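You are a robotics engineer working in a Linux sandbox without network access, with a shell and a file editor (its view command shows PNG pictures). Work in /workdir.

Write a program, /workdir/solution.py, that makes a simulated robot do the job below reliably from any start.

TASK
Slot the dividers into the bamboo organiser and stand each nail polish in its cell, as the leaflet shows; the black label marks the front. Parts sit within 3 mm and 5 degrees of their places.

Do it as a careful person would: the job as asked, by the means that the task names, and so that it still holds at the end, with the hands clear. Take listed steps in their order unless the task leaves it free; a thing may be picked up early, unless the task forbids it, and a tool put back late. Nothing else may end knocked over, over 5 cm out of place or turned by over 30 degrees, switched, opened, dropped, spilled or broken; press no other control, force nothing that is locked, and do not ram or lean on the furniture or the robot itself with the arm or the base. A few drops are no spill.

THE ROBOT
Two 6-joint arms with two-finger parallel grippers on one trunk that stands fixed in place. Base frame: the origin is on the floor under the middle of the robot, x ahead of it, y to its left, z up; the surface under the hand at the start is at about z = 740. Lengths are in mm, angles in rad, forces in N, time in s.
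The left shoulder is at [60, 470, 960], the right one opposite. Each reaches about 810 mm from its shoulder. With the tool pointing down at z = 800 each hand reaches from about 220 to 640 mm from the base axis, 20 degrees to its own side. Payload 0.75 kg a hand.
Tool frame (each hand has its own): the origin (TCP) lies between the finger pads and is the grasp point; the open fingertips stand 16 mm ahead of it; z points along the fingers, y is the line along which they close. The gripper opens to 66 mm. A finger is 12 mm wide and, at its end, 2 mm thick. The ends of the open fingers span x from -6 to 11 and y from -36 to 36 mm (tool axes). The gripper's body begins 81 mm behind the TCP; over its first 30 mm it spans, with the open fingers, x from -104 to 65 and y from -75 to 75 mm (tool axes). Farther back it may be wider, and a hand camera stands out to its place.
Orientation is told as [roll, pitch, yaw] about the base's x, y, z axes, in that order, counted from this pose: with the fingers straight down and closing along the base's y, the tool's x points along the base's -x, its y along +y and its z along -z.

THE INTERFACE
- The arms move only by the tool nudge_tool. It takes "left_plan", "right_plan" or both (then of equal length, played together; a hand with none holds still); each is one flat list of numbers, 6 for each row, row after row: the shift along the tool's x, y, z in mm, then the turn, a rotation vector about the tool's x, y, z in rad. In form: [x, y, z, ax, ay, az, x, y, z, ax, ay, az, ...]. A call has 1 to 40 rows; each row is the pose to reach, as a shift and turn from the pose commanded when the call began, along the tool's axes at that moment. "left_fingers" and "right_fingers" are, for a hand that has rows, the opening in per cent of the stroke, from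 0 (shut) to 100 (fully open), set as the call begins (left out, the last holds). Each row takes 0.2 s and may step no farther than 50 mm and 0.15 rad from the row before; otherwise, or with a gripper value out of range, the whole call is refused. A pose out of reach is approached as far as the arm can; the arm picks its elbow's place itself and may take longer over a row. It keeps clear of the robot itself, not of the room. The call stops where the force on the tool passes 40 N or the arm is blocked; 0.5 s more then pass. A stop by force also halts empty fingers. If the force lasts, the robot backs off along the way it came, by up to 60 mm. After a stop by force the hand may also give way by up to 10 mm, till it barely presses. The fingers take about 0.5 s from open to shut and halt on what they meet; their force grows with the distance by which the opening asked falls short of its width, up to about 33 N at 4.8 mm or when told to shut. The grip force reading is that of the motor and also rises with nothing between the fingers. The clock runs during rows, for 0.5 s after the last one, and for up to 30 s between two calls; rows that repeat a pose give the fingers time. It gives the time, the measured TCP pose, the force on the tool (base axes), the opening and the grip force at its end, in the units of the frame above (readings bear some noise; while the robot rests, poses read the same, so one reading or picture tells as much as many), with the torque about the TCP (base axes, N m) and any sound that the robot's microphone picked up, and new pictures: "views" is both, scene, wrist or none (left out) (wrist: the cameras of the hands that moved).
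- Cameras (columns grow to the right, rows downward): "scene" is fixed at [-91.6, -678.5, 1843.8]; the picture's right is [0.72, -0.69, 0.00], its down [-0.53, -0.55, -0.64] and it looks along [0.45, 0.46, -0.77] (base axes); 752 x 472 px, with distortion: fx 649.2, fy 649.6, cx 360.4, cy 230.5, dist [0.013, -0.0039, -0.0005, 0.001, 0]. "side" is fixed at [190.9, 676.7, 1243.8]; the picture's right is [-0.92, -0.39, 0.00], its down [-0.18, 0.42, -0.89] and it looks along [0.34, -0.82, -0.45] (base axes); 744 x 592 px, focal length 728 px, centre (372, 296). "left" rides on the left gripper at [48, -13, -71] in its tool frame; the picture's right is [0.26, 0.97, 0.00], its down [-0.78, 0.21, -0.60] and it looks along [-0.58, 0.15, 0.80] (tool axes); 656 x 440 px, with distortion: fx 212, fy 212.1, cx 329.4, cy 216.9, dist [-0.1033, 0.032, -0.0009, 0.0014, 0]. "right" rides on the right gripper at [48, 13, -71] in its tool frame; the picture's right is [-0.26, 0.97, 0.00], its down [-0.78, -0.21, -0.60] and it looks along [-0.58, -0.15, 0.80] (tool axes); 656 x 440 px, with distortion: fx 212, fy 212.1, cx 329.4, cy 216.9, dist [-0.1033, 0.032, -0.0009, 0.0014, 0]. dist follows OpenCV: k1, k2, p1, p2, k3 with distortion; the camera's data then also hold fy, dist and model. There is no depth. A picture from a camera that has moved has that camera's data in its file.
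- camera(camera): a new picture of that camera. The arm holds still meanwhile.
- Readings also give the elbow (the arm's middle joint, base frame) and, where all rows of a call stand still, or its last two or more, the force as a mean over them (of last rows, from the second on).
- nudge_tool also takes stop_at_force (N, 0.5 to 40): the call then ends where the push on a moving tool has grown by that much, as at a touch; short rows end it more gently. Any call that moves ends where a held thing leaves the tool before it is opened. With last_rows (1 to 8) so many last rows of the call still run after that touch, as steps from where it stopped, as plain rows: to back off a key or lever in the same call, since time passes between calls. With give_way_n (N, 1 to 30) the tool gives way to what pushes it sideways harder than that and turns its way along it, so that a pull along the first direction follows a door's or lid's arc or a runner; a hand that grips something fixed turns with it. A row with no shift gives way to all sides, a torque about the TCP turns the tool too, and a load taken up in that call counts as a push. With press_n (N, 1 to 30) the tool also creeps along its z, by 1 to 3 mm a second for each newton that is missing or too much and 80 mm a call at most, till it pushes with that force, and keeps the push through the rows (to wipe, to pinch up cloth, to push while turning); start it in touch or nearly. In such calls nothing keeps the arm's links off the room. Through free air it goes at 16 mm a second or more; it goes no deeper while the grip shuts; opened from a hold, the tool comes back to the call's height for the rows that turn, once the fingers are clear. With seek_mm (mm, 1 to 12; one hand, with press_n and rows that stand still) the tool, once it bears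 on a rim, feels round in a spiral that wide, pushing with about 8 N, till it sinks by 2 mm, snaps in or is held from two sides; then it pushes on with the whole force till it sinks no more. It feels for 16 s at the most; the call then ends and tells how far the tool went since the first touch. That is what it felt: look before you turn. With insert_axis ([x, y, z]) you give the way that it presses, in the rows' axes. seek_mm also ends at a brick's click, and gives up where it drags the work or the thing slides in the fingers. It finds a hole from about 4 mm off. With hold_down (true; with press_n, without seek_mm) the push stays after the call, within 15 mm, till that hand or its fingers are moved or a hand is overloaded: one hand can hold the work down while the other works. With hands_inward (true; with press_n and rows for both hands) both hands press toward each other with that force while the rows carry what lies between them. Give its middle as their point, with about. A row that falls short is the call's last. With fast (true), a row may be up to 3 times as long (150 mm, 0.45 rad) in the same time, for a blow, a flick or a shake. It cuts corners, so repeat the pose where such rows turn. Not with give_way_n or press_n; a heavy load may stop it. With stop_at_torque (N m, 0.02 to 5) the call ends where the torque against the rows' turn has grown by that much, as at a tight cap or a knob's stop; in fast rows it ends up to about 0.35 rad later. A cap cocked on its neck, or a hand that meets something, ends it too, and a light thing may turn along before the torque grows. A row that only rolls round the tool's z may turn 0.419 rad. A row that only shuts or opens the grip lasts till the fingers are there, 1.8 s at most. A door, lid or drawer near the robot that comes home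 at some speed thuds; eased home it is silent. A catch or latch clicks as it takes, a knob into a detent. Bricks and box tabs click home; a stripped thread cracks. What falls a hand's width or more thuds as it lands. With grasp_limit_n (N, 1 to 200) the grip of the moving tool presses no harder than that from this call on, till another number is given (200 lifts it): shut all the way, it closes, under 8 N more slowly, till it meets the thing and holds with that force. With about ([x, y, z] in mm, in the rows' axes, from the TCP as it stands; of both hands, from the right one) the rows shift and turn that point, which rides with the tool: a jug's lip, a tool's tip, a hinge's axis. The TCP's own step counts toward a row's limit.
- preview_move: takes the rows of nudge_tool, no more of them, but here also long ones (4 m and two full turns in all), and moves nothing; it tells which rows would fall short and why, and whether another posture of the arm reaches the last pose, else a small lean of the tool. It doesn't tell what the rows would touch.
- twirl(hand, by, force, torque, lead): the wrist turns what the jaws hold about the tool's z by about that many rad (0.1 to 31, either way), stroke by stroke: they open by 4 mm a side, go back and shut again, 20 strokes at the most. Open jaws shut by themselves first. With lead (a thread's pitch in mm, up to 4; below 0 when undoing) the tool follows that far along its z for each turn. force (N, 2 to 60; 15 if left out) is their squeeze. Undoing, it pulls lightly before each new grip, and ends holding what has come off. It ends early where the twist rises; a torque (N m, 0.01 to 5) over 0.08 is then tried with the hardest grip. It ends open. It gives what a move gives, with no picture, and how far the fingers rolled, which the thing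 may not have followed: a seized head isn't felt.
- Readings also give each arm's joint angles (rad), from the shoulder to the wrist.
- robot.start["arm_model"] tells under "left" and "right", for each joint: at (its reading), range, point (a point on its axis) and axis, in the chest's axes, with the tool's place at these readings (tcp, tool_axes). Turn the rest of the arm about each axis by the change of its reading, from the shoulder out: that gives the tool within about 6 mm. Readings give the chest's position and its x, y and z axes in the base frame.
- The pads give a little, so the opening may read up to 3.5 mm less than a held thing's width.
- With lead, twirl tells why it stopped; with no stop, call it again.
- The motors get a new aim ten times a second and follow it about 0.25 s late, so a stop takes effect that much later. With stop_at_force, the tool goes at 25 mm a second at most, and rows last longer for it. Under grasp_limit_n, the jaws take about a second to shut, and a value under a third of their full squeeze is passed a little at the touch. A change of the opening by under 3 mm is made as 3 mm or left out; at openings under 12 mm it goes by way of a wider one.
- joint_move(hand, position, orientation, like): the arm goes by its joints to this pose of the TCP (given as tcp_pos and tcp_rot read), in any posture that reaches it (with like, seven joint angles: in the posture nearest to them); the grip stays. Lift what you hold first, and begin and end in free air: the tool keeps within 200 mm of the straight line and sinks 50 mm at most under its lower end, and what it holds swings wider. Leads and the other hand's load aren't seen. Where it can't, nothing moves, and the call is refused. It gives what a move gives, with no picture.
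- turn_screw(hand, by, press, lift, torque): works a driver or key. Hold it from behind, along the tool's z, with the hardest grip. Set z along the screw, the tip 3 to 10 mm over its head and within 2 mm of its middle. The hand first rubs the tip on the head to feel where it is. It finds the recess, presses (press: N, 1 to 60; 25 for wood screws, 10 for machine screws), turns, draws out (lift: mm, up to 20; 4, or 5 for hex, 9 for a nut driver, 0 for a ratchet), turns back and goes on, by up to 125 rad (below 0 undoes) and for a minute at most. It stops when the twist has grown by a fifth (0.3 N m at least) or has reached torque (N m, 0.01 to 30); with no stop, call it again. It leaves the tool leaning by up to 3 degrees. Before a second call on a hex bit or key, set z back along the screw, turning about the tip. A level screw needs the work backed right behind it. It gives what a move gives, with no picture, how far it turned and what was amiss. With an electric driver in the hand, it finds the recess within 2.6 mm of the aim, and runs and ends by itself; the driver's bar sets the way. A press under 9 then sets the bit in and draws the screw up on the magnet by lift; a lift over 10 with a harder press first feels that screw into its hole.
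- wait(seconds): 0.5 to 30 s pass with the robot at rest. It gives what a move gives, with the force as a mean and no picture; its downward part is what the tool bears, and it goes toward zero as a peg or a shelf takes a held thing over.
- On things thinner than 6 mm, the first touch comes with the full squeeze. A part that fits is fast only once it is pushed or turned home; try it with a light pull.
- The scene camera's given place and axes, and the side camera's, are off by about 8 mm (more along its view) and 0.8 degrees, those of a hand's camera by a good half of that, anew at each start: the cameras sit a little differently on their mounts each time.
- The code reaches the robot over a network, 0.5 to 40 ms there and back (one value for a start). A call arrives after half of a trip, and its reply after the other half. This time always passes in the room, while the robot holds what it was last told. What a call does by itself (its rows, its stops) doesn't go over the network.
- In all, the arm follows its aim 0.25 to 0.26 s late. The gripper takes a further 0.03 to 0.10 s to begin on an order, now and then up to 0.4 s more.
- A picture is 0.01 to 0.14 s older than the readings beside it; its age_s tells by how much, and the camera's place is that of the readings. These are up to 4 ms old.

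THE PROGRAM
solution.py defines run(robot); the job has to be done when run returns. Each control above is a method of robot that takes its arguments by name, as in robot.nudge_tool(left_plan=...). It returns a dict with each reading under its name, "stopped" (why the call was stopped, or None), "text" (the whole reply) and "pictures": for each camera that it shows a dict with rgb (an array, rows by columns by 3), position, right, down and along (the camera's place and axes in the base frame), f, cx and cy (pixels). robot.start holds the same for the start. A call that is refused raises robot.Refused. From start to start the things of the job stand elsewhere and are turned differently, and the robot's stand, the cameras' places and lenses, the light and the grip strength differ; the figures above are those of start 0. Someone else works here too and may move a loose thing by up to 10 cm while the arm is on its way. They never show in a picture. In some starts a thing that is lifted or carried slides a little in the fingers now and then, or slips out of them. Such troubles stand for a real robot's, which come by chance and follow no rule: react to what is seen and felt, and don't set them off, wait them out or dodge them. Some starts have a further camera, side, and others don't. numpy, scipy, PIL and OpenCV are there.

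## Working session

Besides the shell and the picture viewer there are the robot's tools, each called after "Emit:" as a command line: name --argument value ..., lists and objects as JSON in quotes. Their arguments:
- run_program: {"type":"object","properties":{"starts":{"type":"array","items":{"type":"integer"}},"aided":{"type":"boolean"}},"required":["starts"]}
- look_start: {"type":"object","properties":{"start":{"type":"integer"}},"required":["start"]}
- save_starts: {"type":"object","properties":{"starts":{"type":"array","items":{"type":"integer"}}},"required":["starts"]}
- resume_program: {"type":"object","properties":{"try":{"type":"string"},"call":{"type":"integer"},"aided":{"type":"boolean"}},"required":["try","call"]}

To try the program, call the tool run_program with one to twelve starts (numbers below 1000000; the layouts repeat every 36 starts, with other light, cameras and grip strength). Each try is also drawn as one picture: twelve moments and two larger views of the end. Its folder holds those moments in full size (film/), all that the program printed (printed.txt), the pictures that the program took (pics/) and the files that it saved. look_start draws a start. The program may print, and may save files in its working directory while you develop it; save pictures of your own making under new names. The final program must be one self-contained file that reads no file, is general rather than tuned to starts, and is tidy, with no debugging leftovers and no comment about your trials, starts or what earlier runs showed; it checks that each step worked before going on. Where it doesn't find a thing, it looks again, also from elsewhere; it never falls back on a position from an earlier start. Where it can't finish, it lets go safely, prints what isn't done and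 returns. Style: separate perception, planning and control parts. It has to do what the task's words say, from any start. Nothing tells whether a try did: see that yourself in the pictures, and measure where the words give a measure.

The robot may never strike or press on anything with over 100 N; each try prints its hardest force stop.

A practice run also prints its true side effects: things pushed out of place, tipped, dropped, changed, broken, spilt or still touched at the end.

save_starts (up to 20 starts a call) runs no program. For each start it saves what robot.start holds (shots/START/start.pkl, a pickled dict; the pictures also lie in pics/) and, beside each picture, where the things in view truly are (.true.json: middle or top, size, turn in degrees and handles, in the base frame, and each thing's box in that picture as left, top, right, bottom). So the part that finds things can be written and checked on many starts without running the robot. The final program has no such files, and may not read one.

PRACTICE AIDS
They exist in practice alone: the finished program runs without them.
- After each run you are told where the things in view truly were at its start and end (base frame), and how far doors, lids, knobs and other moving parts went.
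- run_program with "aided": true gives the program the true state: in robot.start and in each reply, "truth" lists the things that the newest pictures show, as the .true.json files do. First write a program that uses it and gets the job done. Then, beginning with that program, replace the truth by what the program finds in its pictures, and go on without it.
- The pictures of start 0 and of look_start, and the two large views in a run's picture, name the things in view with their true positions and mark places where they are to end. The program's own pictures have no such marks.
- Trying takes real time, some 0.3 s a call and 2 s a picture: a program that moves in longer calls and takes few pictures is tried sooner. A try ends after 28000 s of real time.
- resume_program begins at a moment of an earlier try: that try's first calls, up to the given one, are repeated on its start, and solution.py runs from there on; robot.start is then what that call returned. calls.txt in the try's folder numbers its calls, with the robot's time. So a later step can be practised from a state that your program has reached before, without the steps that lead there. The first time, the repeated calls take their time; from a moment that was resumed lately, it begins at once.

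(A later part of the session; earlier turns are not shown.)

```bash
cd /workdir && cat src/50_scene.py; cat tmp/show.sh tmp/ev.py; cat dev/hooks.py
```

```text
# --------------------------------------------------------------------------------------------------
# Perception, part 3: what stands where. Things are frames in the estimate that have a shape.
# --------------------------------------------------------------------------------------------------

SIDES, REACH = ("left", "right"), 810.0
JOINT_OFFSETS = np.diag(np.array([0.025, 0.015, 0.015, 0.045, 0.025, 0.05]) ** 2)
WOBBLE = spread(0.7, 0.15)
UPRIGHT = 0.94
WAYS_UP = [turn_about(-Z * DIVIDER_HEIGHT / 2, X, angle) for angle in (0, np.pi)]
GRID_STEPS = {"organiser": (PITCH * X, PITCH * Y), "rack": (LANE * Y, 2 * LANE * Y)}


def level_spread(shift, degrees):
    return spread((shift, shift, 0.2), (0.05, 0.05, degrees))


def pivot_spread(fingers, shift, degrees):
    """The covariance of a held thing that slides between the pads and pivots about them."""
    effect = adjoint(fingers @ pose(PAD_MIDDLE))
    return effect @ spread((shift, 0.1, shift), (0.3, degrees, 0.3)) @ effect.T


def divider_look(name, place):
    shape = DIVIDERS[DIVIDER_KINDS[name]]
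    return shape if place[2, 2] > UPRIGHT else fallen_shape(shape, place[2, :3])


def toppled(last):
    """Poses, with covariances, of a divider that has come down from this pose on the rack's posts and toppled."""
    level = flat_pose(*apply(last, -Z * DIVIDER_HEIGHT / 2)[:2], TABLE + 22, yaw_of(last))
    for angle in np.radians([25, -25, 55, -55, 90, -90, 120, -120]):
        rolled = pose(rotation=turn(X, angle)) @ pose(Z * DIVIDER_HEIGHT / 2)
        effect = adjoint(inverse(rolled))
        yield level @ pose(-np.sign(angle) * 12 * Y) @ rolled, effect @ spread((8, 8, 3), (12, 1.5, 2)) @ effect.T


def told_tool(reply, side):
    rotation = Rotation.from_euler("xyz", reply[f"{side}_tcp_rot"]).as_matrix()
    return pose(reply[f"{side}_tcp_pos"], rotation @ DOWNWARD)


def told_camera(picture):
    axes = np.array([picture["right"], picture["down"], picture["along"]]).T
    return pose(picture["position"], Rotation.from_matrix(axes).as_matrix())


class Scene(Estimate):
    def __init__(self, start):
        super().__init__()
        self.chains, self.casts, self.angles, self.opening, self.shapes, self.lost = {}, {}, {}, {}, {}, set()
        self.put("table", None, pose((0, 0, TABLE)), spread((0, 0, 2), 0.05))
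        chest = pose(start["chest position"], np.array(start["chest axes"]).T)
        for side in SIDES:
            self.chains[side] = Chain(start["arm_model"][side], chest)
            self.put_arm(f"{side} arm", self.chains[side], JOINT_OFFSETS)
            self.put(f"{side} tool", f"{side} arm", np.eye(4), WOBBLE)
            self.put(f"{side} fingers", f"{side} tool", np.eye(4), spread(0.2, 0.15))
            mount = inverse(told_tool(start, side)) @ told_camera(start["pictures"][side])
            self.put(f"{side} camera", f"{side} tool", mount, spread((3.5, 3.5, 6.5), 0.4))
            view = View(start["pictures"][side], f"{side} camera")
            view.mask_fingers(inverse(mount), start[f"{side}_gripper_width"])
            self.casts[side] = view.colour_cast()
        self.read(start)

    def read(self, reply):
        """Takes over the joints' and the grippers' readings."""
        for side in SIDES:
            angles = self.chains[side].refine(np.array(reply[f"{side}_joint angles"])[Chain.JOINTS], reply[f"{side}_tcp_pos"])
            travel = np.abs(angles - self.angles.get(side, angles)).max()
            if travel > 0.002:
                self.fade(f"{side} tool", 0.85 * np.exp(-travel / 0.3), WOBBLE)
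            self.angles[side], self.opening[side] = angles, reply[f"{side}_gripper_width"]
            self.frames[f"{side} arm"].read(angles)

    def view(self, picture, side):
        """A hand camera's picture made ready for fitting; empty fingers in it tell how the camera sits on the hand."""
        view = View(picture, f"{side} camera", self.casts[side])
        if not self.held(side) and self.opening[side] > 15:
            fit = Fit(view, finger_shape(self.opening[side]), *self.predict(f"{side} fingers", view.camera), [])
            if fit.share > 0.75:
                self.learn(f"{side} fingers", view.camera, fit)
        view.mask_fingers(self.pose(f"{side} tool", view.camera), self.opening[side])
        view.place = self.pose(view.camera)
        return view

    # What is where

    def knows(self, name):
        return name in self.frames and bool(self.members(name))

    def parent(self, name):
        return self.frames[name].parent

    def held(self, side):
        return next((name for name in self.shapes if self.parent(name) == f"{side} fingers"), None)

    def is_upright(self, name):
        return self.pose(name)[2, 2] > UPRIGHT

    def others(self, *names):
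        """The things whose poses are known, but for these."""
        return [other for other in self.shapes if other not in names and other not in self.lost]

    def members(self, name):
        """The things whose edges are fitted together under this name."""
        carried = [other for other in SLOTS if other in self.shapes and self.parent(other) == name and self.is_upright(other)]
        return carried + [name] * (name in self.shapes)

    def shape(self, name):
        members = self.members(name)
        if members != [name]:
            return joined([(self.shapes[member], self.pose(member, name)) for member in members])
        return divider_look(name, self.pose(name)) if name in SLOTS else self.shapes[name]

    def obstacles(self, but):
        """Points on all things that stand about, but for one."""
        return np.vstack([apply(self.pose(name), self.shapes[name].surface()) for name in self.others(but)]
                         + [apply(self.pose("rack"), RACK_POSTS)])

    def outline(self, name):
        """The rectangle that a thing covers on the table."""
        if name == "rack":
            return rectangle(self.pose(name), RACK_HALF)
        points = apply(self.pose(name), self.shapes[name].surface())[:, :2]
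        return cv2.boxPoints(cv2.minAreaRect(points.astype(np.float32))).astype(float)

    def support(self, name, where):
        """What carries a thing at this pose along, if it moves."""
        for holder, half in (("organiser", ORGANISER_HALF), ("rack", RACK_HALF)) if name in PARTS else ():
            if holder in self.frames and (np.abs(apply(inverse(self.pose(holder)) @ where, middle_of(name))[:2]) < half).all():
                return holder
        return "table"

    def place(self, name, parent, where, covariance):
        """Puts a thing at a pose in the base frame, to move with the parent from now on."""
        self.put(name, parent, inverse(self.pose(parent)) @ where, covariance)

    def lose(self, name):
        """Gives up a part's pose, but for where it was last."""
        self.place(name, "table", self.pose(name), spread(10, 3))
        self.lost.add(name)

    def pinch(self, side, name, covariance):
        """Hands a part over to shut fingers, which have centred it and, unless they hold its edges, turned it square."""
        local = self.pose(name, f"{side} fingers")
        if name in CELLS:
            pivot, across = Z * CAP_MIDDLE, unit(Y - local[:3, 2] * local[1, 2])
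        elif self.opening[side] > DIVIDER_HEIGHT / 2:
            pivot, across, covariance = middle_of(name), Y, covariance + spread((0, 2, 0), (5, 0, 0))
        else:
            local = nearest_half_turn(local, pose(rotation=DOWNWARD))
            pivot, across = -Z * DIVIDER_HEIGHT, local[:3, 1] * np.sign(local[1, 1])
        local = turn_about(apply(local, pivot), unit(np.cross(across, Y)), np.arccos(min(across[1], 1))) @ local
        self.put(name, f"{side} fingers", shifted(local, -Y * apply(local, pivot)[1]), covariance)

    # What the pictures show

    def fit(self, view, name):
        others = [(self.shapes[other], self.pose(other, view.camera)) for other in self.others(*self.members(name))]
        others += [(hand_shape(self.opening[side]), self.pose(f"{side} tool", view.camera))
                   for side in SIDES if view.camera != f"{side} camera"]
        guess, covariance = self.predict(name, view.camera)
        return Fit(view, self.shape(name), guess, 1.5 * covariance, others)

    def take_in(self, view, name, fit):
        self.learn(name, view.camera, fit)
        view.place = self.pose(view.camera)

    def track(self, view, name):
        """Refines a thing's pose: True if it is seen there, False if it is not, None if it is out of view."""
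        fit = self.fit(view, name)
        if fit.in_view < 15:
            return None
        fit = self._reconsider(view, name, fit)
        if fit.share < 0.55:
            return False
        self.take_in(view, name, fit)
        return True

    def _reconsider(self, view, name, fit):
        """A fallen divider may lie the other way up, and a grid be mistaken by one step. Gives the fit that stands."""
        if name in SLOTS and self.pose(name)[2, 2] < 0.5:
            return self._best_rival(view, name, fit, WAYS_UP, spread(2, 1.5), 0.06)
        if name in GRID_STEPS and 0.55 <= fit.share < 0.8:
            steps = [pose(way * step) for step in GRID_STEPS[name] for way in (-1, 1)]
            return self._best_rival(view, name, fit, steps, level_spread(12, 4), 0.1)
        return fit

    def _best_rival(self, view, name, fit, changes, covariance, lead):
        """Fits a thing afresh at some changes of its pose, and moves it to one whose share leads by so much."""
        local, best = self.frames[name].local, max(fit.share, 0.64)
        for change in changes:
            before = dict(self.frames), self.covariance.copy()
            self.put(name, self.parent(name), local @ change, covariance)
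            fresh = self.fit(view, name)
            if fresh.share > best + lead and fresh.count > max(fit.count, 60):
                fit = fresh
            else:
                self.frames, self.covariance = before
            best = max(best, fresh.share)
        return fit

    def locate(self, views, name):
        """Like track, for several pictures; but the organiser and the rack are also searched for in them."""
        seen = [self.track(view, name) for view in views]
        if True in seen or False not in seen:
            return True in seen or None
        return name not in PARTS and any(self.find(view, name) for view in views)

    def find(self, view, name, suspected=()):
        """Searches a picture for a thing and puts it at the guess that fits best; if none does, all stays as it was."""
        new, before = not self.knows(name), (dict(self.frames), dict(self.shapes), self.covariance.copy())
        if new:
            self._introduce(name)
        best = None
        for where, covariance in [*self._guesses(view, name, new), *suspected]:
            self.place(name, self.support(name, where), where, covariance)
            fit = self.fit(view, name)
            if fit.share > 0.6 and fit.count >= (15 if name in CELLS else 30 if name in SLOTS else 80):
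                best = max(best or (0,), (fit.count * fit.share, where, covariance, fit), key=lambda option: option[0])
        if best is None:
            self.frames, self.shapes, self.covariance = before
            return False
        _, where, covariance, fit = best
        slack = 0 if name in SLOTS else spread((60, 60, 0), (0, 0, 0 if name in CELLS else 20))
        self.place(name, self.support(name, where), where, covariance + slack * (where[2, 2] > 0.999))
        self.take_in(view, name, fit if name in PARTS else self._reconsider(view, name, fit))
        self.lost.discard(name)
        return True

    def _introduce(self, name):
        self.put(name, "table", np.eye(4), np.zeros((6, 6)))
        if name == "rack":
            for divider, kind in DIVIDER_KINDS.items():
                self.put(divider, "rack", RACK_PLACES[divider], spread((0.7, 0.4, 0.2), (0.5, 0.1, 0.2)))
                self.shapes[divider] = DIVIDERS[kind]
        else:
            self.shapes[name] = BottleShape(name) if name in CELLS else ORGANISER

    def _guesses(self, view, name, new):
        """Poses, with covariances, at which a thing may stand upright: a divider does so in its lane or its slot."""
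        if name in SLOTS:
            return [(self.pose("rack") @ RACK_PLACES[name], spread((12, 0.7, 1), (1, 1, 0.5))),
                    (self.pose("organiser") @ SLOTS[name], spread((2, 1.5, 10), (1, 4, 0.7)))]
        if name in CELLS:
            taken = [self.pose(other) for other in self.others(name) if other in CELLS]
            raised = [] if new else propose_bottles(view, name, RIM)
            on_top = [where for where in raised if self.support(name, where) == "organiser"]
            return [(where, spread((10, 10, 2), (0.3, 0.3, 0))) for where in propose_bottles(view, name, TRAY_FLOOR) + on_top
                    if all(distance(where, other, 0) > 28 for other in taken)
                    and np.linalg.norm((where[:3, 3] - self.chains["right"].shoulder)[:2]) < REACH]
        last = self.pose(name)
        return [(nearest_half_turn(where, last), level_spread(14, 5)) for where in propose_wood(view, self.shape(name))
                if new or name == "organiser" or distance(where, last, 0) < 140]

    def _variants(self, name, where):
        """Poses, with covariances, that a rough pose of a part may stand for: also quite upright or quite flat."""
        if where is None:
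            return []
        middle = apply(where, middle_of(name))
        if name in CELLS:
            upright = pose(middle - middle_of(name)), spread((5, 5, 3), (0.3, 0.3, 0))
            return [upright] * int(where[2, 2] > 0.9) + [(where, spread(4, (7, 7, 0)))]
        variants = [(where, spread((7, 3, 3), (9, 1.5, 1.5)))]
        height = TABLE + DIVIDER_THICKNESS / 2 + RIM * (self.support(name, where) == "organiser")
        if abs(where[2, 1]) > 0.8 and abs(middle[2] - height) < 15:
            flat = pose((*middle[:2], height), turn(Z, yaw_of(where)) @ turn(X, np.pi / 2)) @ pose(-middle_of(name))
            variants.append((flat, spread((8, 1, 6), (1, 2.5, 0.5))))
        return [(place @ way_up, covariance) for place, covariance in variants for way_up in WAYS_UP]

    def _agreement(self, views, name, where, covariance):
        """Refines a guess at a divider by several pictures: the edge points that then fit, their share, and the pose."""
        trial, fits = Estimate(), {}
        trial.put(name, None, where, covariance)
        for view in views:
            trial.put(view, None, view.place, WOBBLE)
        for view in views * 2:
            others = [(self.shapes[other], inverse(view.place) @ self.pose(other)) for other in self.others(name)]
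            fits[view] = Fit(view, divider_look(name, trial.pose(name)), *trial.predict(name, view), others)
            if fits[view].share > 0.55:
                trial.learn(name, view, fits[view])
        count = sum(fit.count for fit in fits.values())
        return count, count / (1 + sum(fit.in_view for fit in fits.values())), trial.pose(name)

    def suspect(self, views, name, last, radius):
        """Poses, with covariances, in which by pictures from several sides a lost part may stand or lie."""
        shape, tint = self.shapes[name], name if name in CELLS else "bamboo"
        known = np.vstack([apply(self.pose(other), self.shapes[other].filling(3.0)) for other in self.others(name)])
        guesses = self._variants(name, propose_dropped(views, shape, tint, known, apply(last, middle_of(name)), radius))
        if name in CELLS:
            return guesses
        solid, best = cKDTree(known), (80, None)
        for guess in [*guesses, *toppled(last)]:
            count, share, where = self._agreement(views, name, *guess)
            if share > 0.65 and (solid.query(apply(where, shape.filling(5.0)))[0] < 2.5).mean() < 0.2:
                best = max(best, (count * share ** 2, where), key=lambda option: option[0])
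        return guesses if best[1] is None else [(best[1], spread((2, 1.5, 1.5), (3, 0.7, 0.7)))]

    def label_side(self, view):
        """1 if by this picture the label is on the organiser's front wall, -1 if on its back wall; 0 if it cannot tell."""
        place = self.pose("organiser", view.camera)
        eye = inverse(place)[:3, 3]
        side = -int(np.sign(eye[0]))
        wall = -side * ORGANISER_HALF[0] * X
        pixels = view.project(apply(place, [[wall + (0, way * y, z) for way in (-1, 1) for y in stretch for z in (24, 30, 36)]
                                            for stretch in ((4, 11, 18), (48, 56, 64))]))
        if -side * unit(eye - wall)[0] < 0.2 or not view.is_free(pixels).all():
            return 0
        middle, beside = np.median(view.sample(pixels) @ (1, 0, -1), axis=1)
        return 0 if beside < 10 else side if middle < 0.5 * beside else -side
#!/bin/bash
# show.sh run from to [all]
awk -v a=$2 -v b=$3 'match($0,/\[[0-9]+\]/) && RSTART<5 {n=substr($0,RSTART+1,RLENGTH-2)+0} n>=a && n<=b' /workdir/runs/$1/dbg.txt | if [ -n "$4" ]; then cat; else grep -v "^   \[\|is_in_gr\|  error       along\|  push_home"; fi | cut -c1-170
# per injected drop: how it landed and what followed
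import sys,re,glob,numpy as np
for d in sorted(glob.glob('/workdir/runs/%s*'%sys.argv[1])):
    print('==',d.split('/')[-1]); cur=None
    for l in open(d+'/dbg.txt'):
        if 'INJECTED DROP' in l:
            if cur: print(cur)
            cur=l.split()[0]+' '+' '.join(l.split()[3:-1]).replace('divider ','d')+':'; first=True
        elif cur is None: continue
        elif l.startswith('      grip') and cur.split(':')[0].split()[1][-1] in l[:22]:
            z=float(re.findall(r'z-axis \[(.*?)\]',l)[0].split()[2]); m=re.search(r'width (\d+) crowd (\d+) held \[\s*(-?\d+)',l)
            cur+=' %d°%s'%(np.degrees(np.arccos(z)),'-' if not m else ('E' if m.group(1)=='40' else 'F')+m.group(3)+'c'+m.group(2)*(m.group(2)!='0'))
        elif 'TROUBLE' in l:
            if first: first=False; continue
            t=l.split('TROUBLE')[1]
            cur+=' <'+l.split()[0][1:-1]+' '+next((v for k,v in (('cannot be brought','anew'),('not in the fingers','N'),('slipped','SLIP'),('not where it was','moved'),('not to be found','NF'),('out of reach','reach'),('not seen in','unseen'),('no place','noplace'),('force','FORCE'),('groove','groove')) if k in t),t.strip()[:40])+'>'
        elif 'push_home divider' in l: cur+=' HOME'
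        elif l.startswith('Stopped'): cur+=' STOPPED'
        elif 'Error' in l: cur+=l.strip()
    print(cur)
# ---- development hooks (not part of the final program)
import pickle as _pk, os as _os, copy as _copy, time as _time, traceback as _tb
np.set_printoptions(precision=2,suppress=True,linewidth=200)
import json as _json, builtins as _b
_OPT=_json.load(open('/workdir/dev/opts.json'))
_out=open('dbg.txt','w')
def print(*a,**k): _b.print(*a,file=_out,flush=True,**k)
_S=dict(n=0,log=[],looks=[],fits=[],truth=None,moves=[])
class _Robot:
    def __init__(s,r): s.r=r; s.start=r.start; s.Refused=r.Refused; _S['reply']=r.start
    def __getattr__(s,k):
        f=getattr(s.r,k)
        def g(**kw):
            o=f(**kw); _S['n']+=1
            _S['log'].append((k,kw,{a:b for a,b in o.items() if a!='pictures'}))
            if 'time' in o: _S['reply']=o
            if o.get('truth'): _S['truth']=o['truth']
            if 'out of reach' in o['text'] or 'thud' in o['text'] or 'sound' in o['text'] or 'heard' in o['text']: print('[%d] !!'%_S['n'],k,o['stopped'],[l for l in o['text'].split('\n') if not l.startswith(('left_','right_','chest','time'))and 'joints allow' not in l])
            return o
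        return g
def _versus(names):
    sc=_S.get('scene'); T=_S['truth']; org=[t for t in T or [] if 'organiser' in t['name']]
    if not org or not sc.knows('organiser'): return ''
    O=flat_pose(*org[0]['centre'][:2],740,np.radians(org[0]['yaw']+90)); out=''
    for n in dict.fromkeys(names):
        if n in('organiser','rack') or not sc.knows(n) or n in sc.lost or (sc.parent(n) in('table','rack') and sc.is_upright(n)): continue
        e=apply(sc.pose(n,'organiser'),Z*(39 if n in CELLS else -20)); w=apply(O,e)
        t=min([t for t in T if ('bottle' in t['name'])==(n in CELLS)],key=lambda t:np.linalg.norm(t['centre']-w))
        out+='| %s true-est %s tilt %s'%(n[:3]+n[-1],(t['centre']-w).round(1),t['tilt'])
    return out
def _flush():
    if _S['fits']:
        v=_S['fits'][0][0]; im=cv2.resize(v.rgb[:,:,::-1].astype(np.uint8),None,fx=1.5,fy=1.5,interpolation=cv2.INTER_CUBIC); txt=''
        for _,name,f in _S['fits']:
            txt+=' %s %.2f/%d s%.1f'%(name[:3]+name[-1],f.share,f.in_view,getattr(f,'surprise',-1))
            for p,g in zip(getattr(f,'pixels',[]),getattr(f,'good',[])): cv2.circle(im,tuple(int(round(16*c)) for c in (p+.5)*1.5-.5),14,(255,0,0) if g else (0,0,255),-1,cv2.LINE_AA,4)
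        cv2.putText(im,'%d'%v.n+txt[:110],(5,im.shape[0]-8),0,0.55,(0,255,255),1,cv2.LINE_AA); cv2.imwrite('d%03d.jpg'%v.n,im,[1,88])
        print('   [%d] %s:%s'%(v.n,v.camera[:5],txt[:150]),_versus([n for _,n,f in _S['fits']]))
    _S['fits']=[]
_fit=Scene.fit
def _fit2(self,view,name):
    f=_fit(self,view,name)
    if _S['fits'] and _S['fits'][0][0] is not view: _flush()
    _S['fits'].append((view,name,f)); return f
Scene.fit=_fit2
_look=Body.look
def _look2(self,cameras):
    _flush(); vs=_look(self,cameras); _S['scene']=self.scene
    sc=_copy.copy(self.scene); sc.frames={k:_copy.copy(f) for k,f in sc.frames.items()}; sc.covariance=sc.covariance.copy()
    for k in ('angles','opening','shapes'): setattr(sc,k,dict(getattr(sc,k)))
    for i,v in enumerate(vs):
        v.n=_S['n']-len(vs)+1+i
        _S['looks'].append((v.n,cameras[i],{k:(dict(vars(f),chain=None),type(f).__name__) for k,f in sc.frames.items()},sc.covariance.astype(np.float32),sc.angles,sc.opening,list(sc.shapes),set(sc.lost)))
    return vs
Body.look=_look2
_follow=Body.follow
def _follow2(self,goals,free=True,**kw):
    _flush(); n0=_S['n']; want={s:self.arms[s].solve(g[-1]) if len(g)<6 else self.arms[s].course(g)[-1] for s,g in goals.items()}; q0={s:self.arms[s].angles for s in goals}
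    r=_follow(self,goals,free,**kw)
    for s,g in goals.items():
        a=self.arms[s]; _S['moves'].append((_S['n'],s,free,q0[s],want[s],a.angles,a.aim,a.way,gap(g[-1],a.tool)))
    return r
Body.follow=_follow2
_mis=Job.misfit
def _mis2(self,name,slot):
    import sys as _s
    _flush(); m=_mis(self,name,slot); print('      %-11s along %.1f side %s up %s F %s'%(_s._getframe(1).f_code.co_name,m[0,0],m[1].round(1),m[2].round(1),_S['reply']['left_ft_force'])); return m
Job.misfit=_mis2
_err=Job.error
def _err2(self,c):
    import sys as _s
    _flush(); m=_err(self,c)
    if m<20: print('      error %s %.1f'%(c,m),(self.scene.pose(c,'organiser')[:3,3]-PARTS[c][:3,3]).round(1))
    return m
Job.error=_err2
def _desc(p): return '%s z-axis %s x-axis %s'%(p[:3,3].round(),p[:3,2].round(2),p[:3,0].round(2))
_pg=plan_grip
def plan_grip(scene,chain,name,failed):
    g=_pg(scene,chain,name,failed); _flush()
    print('      grip',name,_desc(scene.pose(name)),None if g is None else 'open %.0f width %.0f crowd %.0f held %s tilt %.0f'%(g.opening,g.width,crowding(g,scene.obstacles(name)),(inverse(scene.pose(name))@g.tool)[:3,3].round(),np.degrees(tilt_of(inverse(scene.pose(name))@g.tool)))); return g
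_pr=plan_rest
def plan_rest(scene,side,outlines):
    r=_pr(scene,side,outlines); _flush(); print('      rest',None if r is None else _desc(r)); return r
_su=Scene.suspect
def _su2(self,views,name,near,radius):
    r=_su(self,views,name,near,radius); _flush(); print('      suspect',len(r),_desc(r[0][0]) if r else ''); return r
Scene.suspect=_su2
def _dropper(method):
    f=getattr(Job,method)
    def g(self,name,*a):
        d=_OPT.get('drop',{}).get(name)
        if d:
            frame,x,y,z,yaw,tilt,roll=d.pop(0); side=hand_for(name)
            base=np.eye(4) if frame=='base' else self.scene.pose(frame)
            T=base@pose((x,y,z),turn(Z,np.radians(yaw))@turn(X,np.radians(roll)))@tool_pose((0,0,0),0,np.radians(tilt))
            self.travel({side:shifted(T,Z*30),other_hand(side):lookout_pose(other_hand(side),*LOOKOUTS[-1])},clear=120); self.body.move({side:T})
            print('[%d] INJECTED DROP'%_S['n']); self.body.fingers({side:66}); self.lift([side],70); self.body.fingers({side:0})
        return f(self,name,*a)
    setattr(Job,method,g)
_dropper('hover'); _dropper('put_bottle')
_tk=Job.take
_rng=np.random.default_rng(int(_time.time()*1000)%100000); _slipped=set()
def _tk2(self,name):
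    _tk(self,name); sl=_OPT.get('slip'); side=hand_for(name)
    if sl and name not in _slipped:
        _slipped.add(name); h=_rng.uniform(sl[0],sl[1]); T=self.raised(side,self.body.tool(side),h)
        T=T@twist_pose(np.r_[_rng.normal(0,sl[2],2),0,_rng.normal(0,0.012*sl[2],3)])
        self.body.move({side:T},step=15,free=False); print('[%d] INJECTED DROP %s h=%.0f'%(_S['n'],name,h))
        self.body.fingers({side:self.scene.opening[side]+9}); self.lift([side],25); self.body.fingers({side:0})
Job.take=_tk2
_at=Job.attempt
def _at2(self,step,*a,**k):
    try: return _at(self,step,*a,**k)
    except Trouble:
        if 'go on' not in _OPT or not a or not isinstance(a[0],str): raise
        print('[%d] GAVE UP Error'%_S['n'],a[0]); _OPT['only']=[n for n in _OPT.get('only',PARTS) if n!=a[0]]
        for s in SIDES:
            if self.scene.held(s): self.body.fingers({s:66}); self.scene.lose(self.scene.held(s))
Job.attempt=_at2
_ins=Job.inspect
Job.inspect=lambda self,names:_ins(self,[n for n in names if n in _OPT.get('only',PARTS)])
_pa=Job.put_all
def _pa2(self,step,names,last=False):
    names=[n for n in names if n in _OPT.get('only',PARTS)]
    if names: return _pa(self,step,names,last and 'only' not in _OPT)
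Job.put_all=_pa2
def _ti(self,*a): Exception.__init__(self,*a); _flush(); print('[%d] TROUBLE'%_S['n'],*a)
Trouble.__init__=_ti
def _wrap(name):
    f=getattr(Job,name)
    def g(self,*a,**k):
        _flush(); print('[%d] t=%.0f %s'%(_S['n'],_S['reply']['time'],name),*[x for x in a if isinstance(x,str) or isinstance(x,list) and len(x)<4])
        _S[name]=_S.get(name,0)+1
        if _S[name]>_OPT.get(name,99): raise SystemError('dev stop')
        sh=_OPT.get('shift',{}).pop(' '.join([name]+[x for x in a if isinstance(x,str)]),None)
        if sh:
            sc=self.scene
            for w in ([c for c in CELLS if sc.parent(c)=='table'] if sh[0]=='tray' else [sh[0]]):
                P=sc.pose(w); P=shifted(P@pose(rotation=turn(Z,np.radians(sh[3]))),(sh[1],sh[2],0)); sc.frames[w].local=inverse(sc.pose(sc.parent(w)))@P
            print('[%d] INJECTED SHIFT'%_S['n'],sh)
        try: return f(self,*a,**k)
        finally: _flush()
    setattr(Job,name,g)
for _n in ('survey','slide','set_down','push_home','take','hover','put_bottle','search','seek','inspect','withdraw'):
    if hasattr(Job,_n): _wrap(_n)
_run=run
def run(robot):
    global _OPT
    if isinstance(_OPT,list):
        _k=int(open('/workdir/dev/counter').read()); open('/workdir/dev/counter','w').write(str(_k+1)); _OPT=_OPT[_k%len(_OPT)]
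    print('OPT',_OPT); t=_time.time(); c=_time.process_time()
    try: _run(_Robot(robot))
    except Exception: print(_tb.format_exc())
    _flush(); print('calls',_S['n'],'looks',len(_S['looks']),'real %.0f cpu %.0f'%(_time.time()-t,_time.process_time()-c))
    _b.print(''.join(l[:110].rstrip()+'\n' for l in open('dbg.txt').readlines() if ('TROUBLE' in l or 'INJECT' in l) and 'slip' not in _OPT or 'Error' in l or l.startswith(('calls','Stopped','The ')))[-1200:])
    _pk.dump(dict(start={k:v for k,v in robot.start.items() if k!='pictures'},log=_S['log'],looks=_S['looks'],moves=_S['moves']),open('log.pkl','wb'))
```

```bash
cd /workdir && ls runs | tail -15; python tmp/ev.py 042; bash tmp/show.sh $(ls runs | grep '^042.*196') 60 130 all
```

```text
040_start191
040_start196
040_start197
041_start182
041_start185
041_start189
041_start191
041_start196
041_start197
042_start179
042_start182
042_start185
042_start189
042_start191
042_start196
== 042_start179
[34] d2: 0°F3c6 HOME
[81] d4: 0°F3c6 HOME
[127] d6: 89°E-118c5 <159 anew> 90°F0c15 94°F0c8 HOME
[202] d1: 103°E22c <234 anew> 90°F26c7 95°F26c HOME
[279] d3: 0°F-22c HOME
[326] d5: 0°F-22c HOME
[373] d7: 0°F-22c HOME
== 042_start182
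[38] d2: 59°E-118c12 <84 anew> 90°F51c7 <100 anew> 0°F3c HOME
[136] d4: 0°F3c6 HOME
[186] d6: 0°F3c5 HOME
[232] d1: 0°F-22c HOME
[281] d3: 88°E29c <313 anew> 90°F29c10 94°F29c1 <324 N> 95°F-77c6 <354 anew> 0°F-22c HOME
[390] d5: 90°E96c437 <422 anew> 90°F94c8 <424 the left hand cannot reach [450.  72. 81> 87°E93c1 <455 anew> 90°F94c8 <457 the left hand cannot reach [450.  72. 81> 88°E93c1 <485 anew> 90°F94c8 <487 the left hand cannot reach [451.  71. 81> 88°E93c6 <515 anew> 90°E93c <530 anew> 90°E93c <545 anew> 90°E93c <560 anew> 90°E93c <575 anew> STOPPED
== 042_start185
[34] d2: 59°E-118c1 <66 anew> 90°F-26c7 HOME
[106] d4: 23°F118c <137 anew> 0°F3c HOME
[174] d6: 44°F-118c18 <205 anew> 0°F3c HOME
[242] d1: 91°E22c10 <274 anew> 90°F26c8 94°F26c <284 N> 94°F-26c54 HOME
[338] d3: 88°E73c <371 anew> 90°F-26c9 94°F-26c <382 N> 95°F-79c16 <412 anew> 0°F-22c HOME
[448] d5: 91°E-22c8 <479 anew> 90°F-26c8 94°F-26c4 <489 N> 95°F79c24 <511 N> 91°E-29c25 <552 anew> 90°F26c8 94°F26c <562 N> 93°F-96c17 <595 anew> 0°F-22c HOME
[631] d7: 88°E-29c <663 anew> 90°F-26c8 94°F-26c <674 N> 95°F-79c18 90°F-96c19 <706 anew> 0°F-18c HOME
== 042_start189
[53] d2: 45°F118c14 <85 anew> 0°F5c HOME
[125] d4: 59°E-118c <157 anew> 90°F3c15 <159 the left hand cannot reach [458.   0. 81> 89°F22c41 94°F-4c28 <182 N> 90°E-0c28 <211 anew> 90°F22c48 HOME
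[254] d6: 0°F5c9 HOME
[315] d1: 90°E-73c <346 anew> 90°F-23c7 HOME
[386] d3: 0°F-22c HOME
[443] d5: 0°F-20c HOME
[491] d7: 89°E22c <521 FORCE> <530 anew> 83°E-29c <538 N> 90°E-29c <567 anew> 90°E22c <583 anew> 90°E22c <599 anew> 90°E22c <615 anew> 90°E22c <631 anew> 90°E22c <647 anew> 90°E22c <663 anew> 90°E22c <679 anew> STOPPED
== 042_start191
[33] d2: 21°F-120c23 <65 anew> 0°F3c HOME
[101] d4: 0°F3c12 HOME
[154] d6: 0°F3c8 HOME
[203] d1: 0°F-22c HOME
[250] d3: 90°E29c <282 anew> 90°F-29c9 <298 anew> 0°F-22c HOME
[338] d5: 88°E29c <371 anew> 90°F29c9 <380 N> 92°F97c20 <422 anew> 0°F-22c HOME
[462] d7: 105°E-29c <493 anew> 90°F29c9 <509 anew> 0°F-20c HOME
== 042_start196
[34] d2: 0°F3c18 HOME
[95] d4: 60°F-118c <123 unseen> <127 unseen> <131 unseen> <135 unseen> <139 unseen> <143 unseen> <147 unseen> <151 unseen> <155 unseen> <159 unseen> <163 unseen> STOPPED <167 unseen> <171 unseen> <175 unseen>
   [61] left : rack 0.87/1311 s-1.0 div2 0.92/166 s-1.0 
   [63] left : rack 0.84/1083 s-1.0 div2 0.85/175 s-1.0 
[67] t=126 hover divider 2
   [70] right: orgr 0.75/315 s-1.0 orgr 0.74/315 s-1.0 orgr 0.75/313 s-1.0 orgr 0.74/313 s-1.0 orgr 0.40/298 s-1.0 
   [71] left : orgr 0.63/382 s-1.0 orgr 0.25/223 s-1.0 orgr 0.65/388 s-1.0 orgr 0.62/381 s-1.0 orgr 0.53/418 s-1.0 
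   [70] right: div2 0.70/165 s-1.0 | div2 true-est [ 0.3  1.1 -0.1] tilt 4
   [71] left : div2 0.98/120 s-1.0 | div2 true-est [0.4 0.8 0.4] tilt 4
      hover       along 4.1 side [ 0.3 -0.5] up [22.  41.3] F [0.4, 0.0, 3.8]
   [76] right: orgr 0.72/350 s-1.0 orgr 0.72/348 s-1.0 orgr 0.72/350 s-1.0 orgr 0.47/328 s-1.0 orgr 0.46/324 s-1.0 
   [77] left : orgr 0.70/348 s-1.0 orgr 0.23/214 s-1.0 orgr 0.20/360 s-1.0 orgr 0.68/352 s-1.0 orgr 0.64/338 s-1.0 
   [76] right: div2 0.71/160 s-1.0 | div2 true-est [0.3 0.3 0.3] tilt 4
   [77] left : div2 0.99/120 s-1.0 | div2 true-est [0.4 0.1 0.6] tilt 4
      enter_near_groove along 0.4 side [ 0.1 -0.4] up [-10.1   8.9] F [9.9, -18.0, -3.6]
      enter_far_groove along 0.4 side [ 0.1 -0.4] up [-10.1   8.9] F [9.9, -18.0, -3.6]
      enter_far_groove along 0.2 side [-0.3 -0.5] up [-10.5   5.3] F [-9.2, 12.0, 1.1]
   [80] right: orgr 0.69/346 s-1.0 orgr 0.50/296 s-1.0 orgr 0.69/346 s-1.0 orgr 0.47/325 s-1.0 orgr 0.44/320 s-1.0 
   [81] left : orgr 0.76/330 s-1.0 orgr 0.05/196 s-1.0 orgr 0.19/338 s-1.0 orgr 0.72/344 s-1.0 orgr 0.74/334 s-1.0 
   [80] right: div2 0.69/159 s-1.0 | div2 true-est [-0.5  0.   0.4] tilt 1
   [81] left : div2 1.00/119 s-1.0 | div2 true-est [-0.3 -0.2  0.8] tilt 1
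      enter_far_groove along -0.2 side [-0.6 -0.4] up [-12.5  -7.1] F [-7.8, 11.9, 1.1]
[81] t=155 push_home divider 2
      push_home   along -0.2 side [-0.6 -0.4] up [-12.5  -7.1] F [-7.8, 11.9, 1.1]
      push_home   along -0.3 side [-0.3 -0.4] up [-41.  -39.7] F [-7.0, 11.5, 8.8]
      push_home   along -0.3 side [-0.3 -0.4] up [-41.  -39.7] F [-7.0, 11.5, 8.8]
      push_home   along -0.3 side [-0.3 -0.4] up [-41.  -39.7] F [-7.0, 11.5, 8.8]
   [85] right: orgr 0.73/545 s-1.0 orgr 0.38/490 s-1.0 orgr 0.73/545 s-1.0 orgr 0.73/545 s-1.0 orgr 0.43/492 s-1.0 div2 0.78/171 s-1.0 | div2 true-est [-0.6  0.2 -0.3] ti
   [86] left : orgr 0.74/617 s-1.0 orgr 0.27/524 s-1.0 orgr 0.39/628 s-1.0 orgr 0.63/668 s-1.0 orgr 0.66/582 s-1.0 div2 0.90/239 s-1.0 | div2 true-est [-0.5  0.2 -0.2] ti
      is_in_grooves along -0.4 side [-0.5 -0.6] up [-39.7 -39.8] F [0.3, 0.9, -6.2]
      error       along -0.4 side [-0.5 -0.6] up [-39.7 -39.8] F [0.3, 0.9, -6.2]
      error divider 2 0.3 [-0.2  0.3  0.2]
      is_in_grooves along -175.7 side [411.2 155.7] up [-40.8 -40.6] F [0.1, 0.5, -6.6]
[87] t=167 take divider 4
      grip divider 4 [612. 262. 786.] z-axis [0. 0. 1.] x-axis [ 1.    0.04 -0.  ] open 19 width 5 crowd 5 held [  3.  -0. -15.] tilt 10
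   [89] left : rack 0.84/1261 s-1.0 div4 0.89/241 s-1.0 
   [91] left : rack 0.80/1149 s-1.0 div4 0.82/265 s-1.0 
[95] INJECTED DROP divider 4 h=52
[98] TROUBLE long divider 4 slipped out of the fingers
[100] t=190 seek divider 4
   [102] left : orgr 0.55/67 s-1.0 orgr 0.00/0 s-1.0 orgr 0.14/237 s-1.0 orgr 0.42/71 s-1.0 orgr 0.51/57 s-1.0 rack 0.75/806 s-1.0 rack 0.74/805 s-1.0 rack 0.74/805  
   [104] left : orgr 0.00/0 s-1.0 rack 0.84/672 s-1.0 div4 0.37/166 s-1.0 div4 0.00/0 s-1.0 
   [106] left : orgr 0.00/0 s-1.0 rack 0.67/685 s-1.0 rack 0.67/685 s-1.0 rack 0.65/686 s-1.0 rack 0.39/656 s-1.0 rack 0.27/837 s-1.0 div4 0.33/178 s-1.0 div4 0.00/0 
      suspect 1 [609. 233. 778.] z-axis [ 0.03 -0.87  0.49] x-axis [1.   0.04 0.01]
   [108] left : orgr 0.57/103 s-1.0 orgr 0.00/0 s-1.0 orgr 0.18/233 s-1.0 orgr 0.40/111 s-1.0 orgr 0.38/95 s-1.0 rack 0.71/798 s-1.0 rack 0.71/798 s-1.0 rack 0.71/79 
   [110] left : orgr 0.94/33 s-1.0 rack 0.82/707 s-1.0 div4 0.95/111 s-1.0 div4 0.94/110 s-1.0 div4 0.69/102 s-1.0 | div4 true-est [ 0.3  3.1 -0.8] tilt 61
   [112] left : orgr 0.74/27 s-1.0 orgr 0.00/0 s-1.0 orgr 0.74/27 s-1.0 orgr 0.80/20 s-1.0 orgr 0.74/27 s-1.0 rack 0.74/618 s-1.0 rack 0.70/659 s-1.0 rack 0.69/667 s 
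      is_in_grooves along -176.6 side [407.2 151.6] up [-28.3 -27.8] F [3.4, -2.4, -4.8]
[112] t=219 take divider 4
      grip divider 4 [609. 232. 778.] z-axis [ 0.04 -0.87  0.49] x-axis [ 1.    0.04 -0.  ] open 36 width 5 crowd 0 held [-118.    4.  -15.] tilt 10
   [114] left : rack 0.61/469 s-1.0 rack 0.51/429 s-1.0 rack 0.49/443 s-1.0 rack 0.29/433 s-1.0 rack 0.38/505 s-1.0 div4 0.96/72 s-1.0 div4 0.96/72 s-1.0 div4 0.94/6 | di
   [116] left : rack 0.63/442 s-1.0 rack 0.68/405 s-1.0 rack 0.66/416 s-1.0 rack 0.36/427 s-1.0 rack 0.47/467 s-1.0 div4 0.95/75 s-1.0 div4 0.93/76 s-1.0 div4 0.97/6 | di
[120] t=239 hover divider 4
[120] t=239 set_down left
      rest [385. 423. 780.] z-axis [ 0. -0.  1.] x-axis [0.49 0.87 0.  ]
   [122] right: orgr 0.00/0 s-1.0 
   [123] left : orgr 0.00/0 s-1.0 
   [122] right: rack 0.65/449 s-1.0 rack 0.67/460 s-1.0 rack 0.48/390 s-1.0 rack 0.44/417 s-1.0 rack 0.40/479 s-1.0 
   [123] left : rack 0.80/279 s-1.0 rack 0.79/278 s-1.0 rack 0.52/240 s-1.0 rack 0.69/232 s-1.0 rack 0.67/185 s-1.0 
   [122] right: div4 0.00/0 s-1.0 | div4 true-est [-1.1  2.4 -0.2] tilt 1
   [123] left : div4 0.00/0 s-1.0 | div4 true-est [-1.1  2.4 -0.2] tilt 1
   [122] right: div4 0.00/0 s-1.0 | div4 true-est [-1.1  2.4 -0.2] tilt 1
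   [123] left : div4 0.00/0 s-1.0 | div4 true-est [-1.1  2.4 -0.2] tilt 1
   [122] right: div4 0.00/0 s-1.0 | div4 true-est [-1.1  2.4 -0.2] tilt 1
   [123] left : div4 0.00/0 s-1.0 | div4 true-est [-1.1  2.4 -0.2] tilt 1
[123] TROUBLE long divider 4 is not seen in the fingers
[124] t=250 hover divider 4
[124] t=250 set_down left
      rest [385. 423. 780.] z-axis [ 0. -0.  1.] x-axis [0.49 0.87 0.  ]
   [126] right: orgr 0.00/0 s-1.0 
   [127] left : orgr 0.00/0 s-1.0 
   [126] right: rack 0.65/443 s-1.0 rack 0.64/443 s-1.0 rack 0.64/451 s-1.0 rack 0.38/410 s-1.0 rack 0.34/470 s-1.0 
   [127] left : rack 0.78/267 s-1.0 rack 0.73/213 s-1.0 rack 0.49/236 s-1.0 rack 0.70/223 s-1.0 rack 0.62/181 s-1.0 
   [126] right: div4 0.00/0 s-1.0 | div4 true-est [-2.   3.1 -0.2] tilt 1
   [127] left : div4 0.00/0 s-1.0 | div4 true-est [-2.   3.1 -0.2] tilt 1
   [126] right: div4 0.00/0 s-1.0 | div4 true-est [-2.   3.1 -0.2] tilt 1
   [127] left : div4 0.00/0 s-1.0 | div4 true-est [-2.   3.1 -0.2] tilt 1
   [126] right: div4 0.00/0 s-1.0 | div4 true-est [-2.   3.1 -0.2] tilt 1
   [127] left : div4 0.00/0 s-1.0 | div4 true-est [-2.   3.1 -0.2] tilt 1
[127] TROUBLE long divider 4 is not seen in the fingers
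[128] t=256 hover divider 4
[128] t=256 set_down left
      rest [385. 423. 780.] z-axis [ 0. -0.  1.] x-axis [0.49 0.87 0.  ]
   [130] right: orgr 0.00/0 s-1.0 
   [130] right: rack 0.64/447 s-1.0 rack 0.63/447 s-1.0 rack 0.63/448 s-1.0 rack 0.36/401 s-1.0 rack 0.35/462 s-1.0 
   [130] right: div4 0.00/0 s-1.0 | div4 true-est [-1.1  2.5 -0.3] tilt 1
   [130] right: div4 0.00/0 s-1.0 | div4 true-est [-1.1  2.5 -0.3] tilt 1
   [130] right: div4 0.00/0 s-1.0 | div4 true-est [-1.1  2.5 -0.3] tilt 1
```

```bash
cd /workdir && cat src/70_control.py
```

```text
# --------------------------------------------------------------------------------------------------
# Control, part 1: moving the soft arms. A joint rests short of its aim by a lag that depends on the
# way it last moved; the lags are learnt on the go and put into the rows.
# --------------------------------------------------------------------------------------------------

class Trouble(Exception):
    """A step that did not work."""


class Arm:
    SAG = np.array([0, 8, 3, 0, 0, 0]) / 1000
    FRICTION = np.array([2, 16, 6, 2, 3, 2.5]) / 1000
    LEAST_STEP = 0.0012

    def __init__(self, side, scene):
        self.side, self.scene, self.chain = side, scene, scene.chains[side]
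        self.lag = {1: self.SAG - self.FRICTION, -1: self.SAG + self.FRICTION}
        self.way = np.zeros(6)
        self.in_step = False
        self.aim = self.angles - self.SAG

    @property
    def angles(self):
        return self.scene.angles[self.side]

    @property
    def tool(self):
        return self.scene.pose(f"{self.side} tool")

    @property
    def flipped(self):
        """Whether the wrist has rolled over into its other, cramped posture."""
        return abs(self.angles[3]) > 1.9

    def solve(self, goal, near=None):
        """The joint readings at which the tool truly is at the goal, or None."""
        offsets = self.scene.frames[f"{self.side} arm"].offsets
        end = goal @ inverse(self.scene.frames[f"{self.side} tool"].local)
        angles = self.chain.solve(end, (self.angles if near is None else near) + offsets)
        return None if angles is None else angles - offsets

    def course(self, goals):
        """Joint readings for a series of tool poses, bridging those that are out of reach or would roll the wrist over."""
        course, last, wrung = [self.angles], self.angles, False
        for goal in goals:
            angles = self.solve(goal, last)
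            if angles is not None and abs(angles[3]) > 1.7 and not self.flipped:
                angles, wrung = self.solve(goal, Chain.mirrored(angles)), True
            course.append(np.full(6, np.nan) if angles is None else angles)
            last = last if angles is None else angles
        if angles is None:
            raise Trouble(f"the {self.side} hand cannot reach {np.round(goals[-1][:3, 3])}")
        course, rows = np.array(course), np.arange(len(course))
        course[1:-1][wrung & (np.abs(course[1:-1, 3]) > 0.7), 3:] = np.nan
        return np.array([np.interp(rows[1:], rows[np.isfinite(joint)], joint[np.isfinite(joint)]) for joint in course.T]).T

    @property
    def slack_aim(self):
        return self.angles - (self.lag[1] + self.lag[-1]) / 2

    def eased(self, goal, point):
        """The goal, leant slightly about a point so that the stiff joints need not move the wrist in or out."""
        now, then = (apply(place, self.chain.wrist) - self.chain.shoulder for place in (self.tool, goal))
        lean = (np.hypot(*now[:2]) - np.hypot(*then[:2])) / (then + self.chain.shoulder - point)[2]
        leant = turn_about(point, unit(np.cross(Z, then)), np.clip(lean, -0.018, 0.018)) @ goal
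        return leant if self.chain.overreach(leant) < 2 else goal

    def swung(self, goal, anchor, point, shift):
        """The goal, turned by the wrist alone about an anchor so that a point moves sideways, to the anchor's left."""
        axis = unit(apply(goal, self.chain.wrist) - anchor)
        return turn_about(anchor, axis, shift / np.linalg.norm(np.cross(axis, point - anchor))) @ goal

    def aims(self, course):
        """The aims that make the joints follow a course. A joint with no way to go only stops pressing."""
        held, self.way, aims = self.angles.copy(), np.zeros(6), []
        self.began = held.copy()
        resting = np.clip(held - self.aim, self.lag[1], self.lag[-1])
        for angles in course:
            moves = np.abs(angles - held) > self.LEAST_STEP
            self.way = np.where(moves, np.sign(angles - held), self.way)
            held = np.where(moves | ((angles - held) * self.way > 0), angles, held)
            aims.append(held - np.where(self.way > 0, self.lag[1], np.where(self.way < 0, self.lag[-1], resting)))
        return aims

    def rows(self, aims):
        """The rows of one call, which count from the pose aimed at so far."""
        start = inverse(self.chain.forward(self.aim)[0])
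        self.aim = aims[-1]
        return [float(value) for aim in aims for value in pose_twist(start @ self.chain.forward(aim)[0])]

    def step_size(self, first, second):
        """How many rows a change of aim needs at the least."""
        step = gap(self.chain.forward(first)[0], self.chain.forward(second)[0])
        return max(np.linalg.norm(step[:3]) / 45, np.linalg.norm(step[3:]) / 0.13, np.abs(second - first).max() / 0.2)

    def learn_lags(self):
        lags = self.angles - self.aim
        stuck = (self.angles - self.began) * self.way < 0.002
        for joint in np.flatnonzero(self.way):
            way = int(self.way[joint])
            surprise = np.clip(lags[joint] - self.lag[way][joint], -0.02, 0.02)
            if not stuck[joint]:
                self.lag[way][joint] += 0.7 * surprise
                self.lag[-way][joint] += 0.2 * surprise
            elif surprise * way < 0:
                self.lag[way][joint] += surprise
        middle = (self.lag[1] + self.lag[-1]) / 2
        friction = np.clip(middle - self.lag[1], 0.0005, 2.5 * self.FRICTION)
        self.lag = {1: middle - friction, -1: middle + friction}


class Body:
    """Both arms, their grippers and the cameras. A move that is stopped, or loses its load, raises Trouble."""

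    def __init__(self, robot, scene):
        self.robot, self.scene = robot, scene
        self.arms = {side: Arm(side, scene) for side in SIDES}
        self.shut = dict.fromkeys(SIDES, False)

    def tool(self, side):
        return self.arms[side].tool

    def _call(self, control, sides, **arguments):
        before = dict(self.scene.opening)
        reply = control(**arguments)
        self.scene.read(reply)
        stopped = reply["stopped"] or ("a pose was out of reach" if "out of reach" in reply["text"] else None)
        for side in sides if stopped else ():
            self.arms[side].aim, self.arms[side].in_step = self.arms[side].slack_aim, False
        for side in SIDES:
            name = self.scene.held(side)
            if name and self.scene.opening[side] < before[side] / 3:
                self.scene.lose(name)
                raise Trouble(f"{title(name)} slipped out of the fingers")
        if stopped:
            raise Trouble(stopped)

    def draw_back(self, side):
        """Raises a hand and draws it in by shoulder and elbow alone, which any posture allows."""
        angles = self.arms[side].angles
        self.play({side: [np.r_[angles[0], 0.1, 1.5, np.clip(angles[3:], -2.9, 2.9)]] * 2})

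    def get_in_step(self, side):
        """Goes by the joints to where the hand is, which tells exactly what the arm aims at, and rights its wrist."""
        arm = self.arms[side]
        arm.aim, arm.in_step = arm.slack_aim, True
        place = arm.chain.forward(arm.aim)[0]
        if arm.flipped:
            arm.aim = Chain.mirrored(arm.aim)
        try:
            self._call(self.robot.joint_move, [side], hand=side, position=place[:3, 3].tolist(),
                       orientation=Rotation.from_matrix(place[:3, :3] @ DOWNWARD).as_euler("xyz").tolist(),
                       like=np.insert(arm.aim, 2, 0).tolist())
        except self.robot.Refused:
            arm.aim, arm.in_step = arm.slack_aim, False

    def play(self, aims, openings=None):
        """Plays aims for one or both arms, in as many rows and calls as they need."""
        rows, options = {side: [] for side in aims}, {}
        last = {side: self.arms[side].aim for side in aims}
        for row in zip(*aims.values()):
            count = int(max(self.arms[side].step_size(last[side], aim) for side, aim in zip(aims, row))) + 1
            for side, aim in zip(aims, row):
                rows[side] += [last[side] + (aim - last[side]) * (i + 1) / count for i in range(count)]
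                last[side] = aim
        for side, opening in (openings or {}).items():
            options[f"{side}_fingers"], self.shut[side] = float(min(100 * opening / FULL_OPENING, 100)), bool(opening == 0)
        for first in range(0, len(next(iter(rows.values()))), 40):
            before = {side: self.arms[side].aim for side in aims}
            plans = {f"{side}_plan": self.arms[side].rows(rows[side][first:first + 40]) for side in aims}
            try:
                self._call(self.robot.nudge_tool, aims, **plans, **options)
            except self.robot.Refused as refusal:
                for side in aims:
                    self.arms[side].aim = before[side]
                raise Trouble(f"a move was refused: {refusal}") from refusal

    def follow(self, goals, free=True, openings=None, rest=1):
        """Takes the tools through series of poses, one a row. Lags are learnt where nothing is touched."""
        courses = {side: self.arms[side].course(poses) for side, poses in goals.items()}
        aims = {side: self.arms[side].aims(course) for side, course in courses.items()}
        self.play({side: rows + rows[-1:] * rest for side, rows in aims.items()}, openings)
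        for side in goals if free else ():
            if self.arms[side].flipped:
                raise Trouble(f"the {side} wrist has rolled over")
            self.arms[side].learn_lags()

    def move(self, goals, step=30.0, **options):
        """Moves the tools in straight lines, through a list of poses or to one, at up to step mm a row."""
        poses = {}
        for side, goal in goals.items():
            corners = [self.tool(side)] + (goal if isinstance(goal, list) else [goal])
            lines = [self.arms[side].chain.line(start, end, step) for start, end in zip(corners, corners[1:])]
            poses[side] = list(itertools.chain(*lines))
        longest = max(map(len, poses.values()))
        self.follow({side: rows + rows[-1:] * (longest - len(rows)) for side, rows in poses.items()}, **options)

    def descend(self, goals, heights, tip=(0, 0, 0), step=10.0):
        """Brings a point of the tool down to these heights over its goal in turn, each step mending the last."""
        for height in heights:
            stops = {side: backed(goal, height) for side, goal in goals.items()}
            self.move({side: self.arms[side].eased(stop, apply(stop, tip)) for side, stop in stops.items()}, step=step)

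    def fingers(self, openings):
        """Opens or shuts grippers with the arms at rest."""
        aims = {side: self.arms[side].aims([self.arms[side].angles] * 4) for side in openings}
        self.play(aims, openings)

    def look(self, cameras):
        pictures = [self.robot.camera(camera=camera)["pictures"][camera] for camera in cameras]
        return [self.scene.view(picture, camera) for picture, camera in zip(pictures, cameras)]
```

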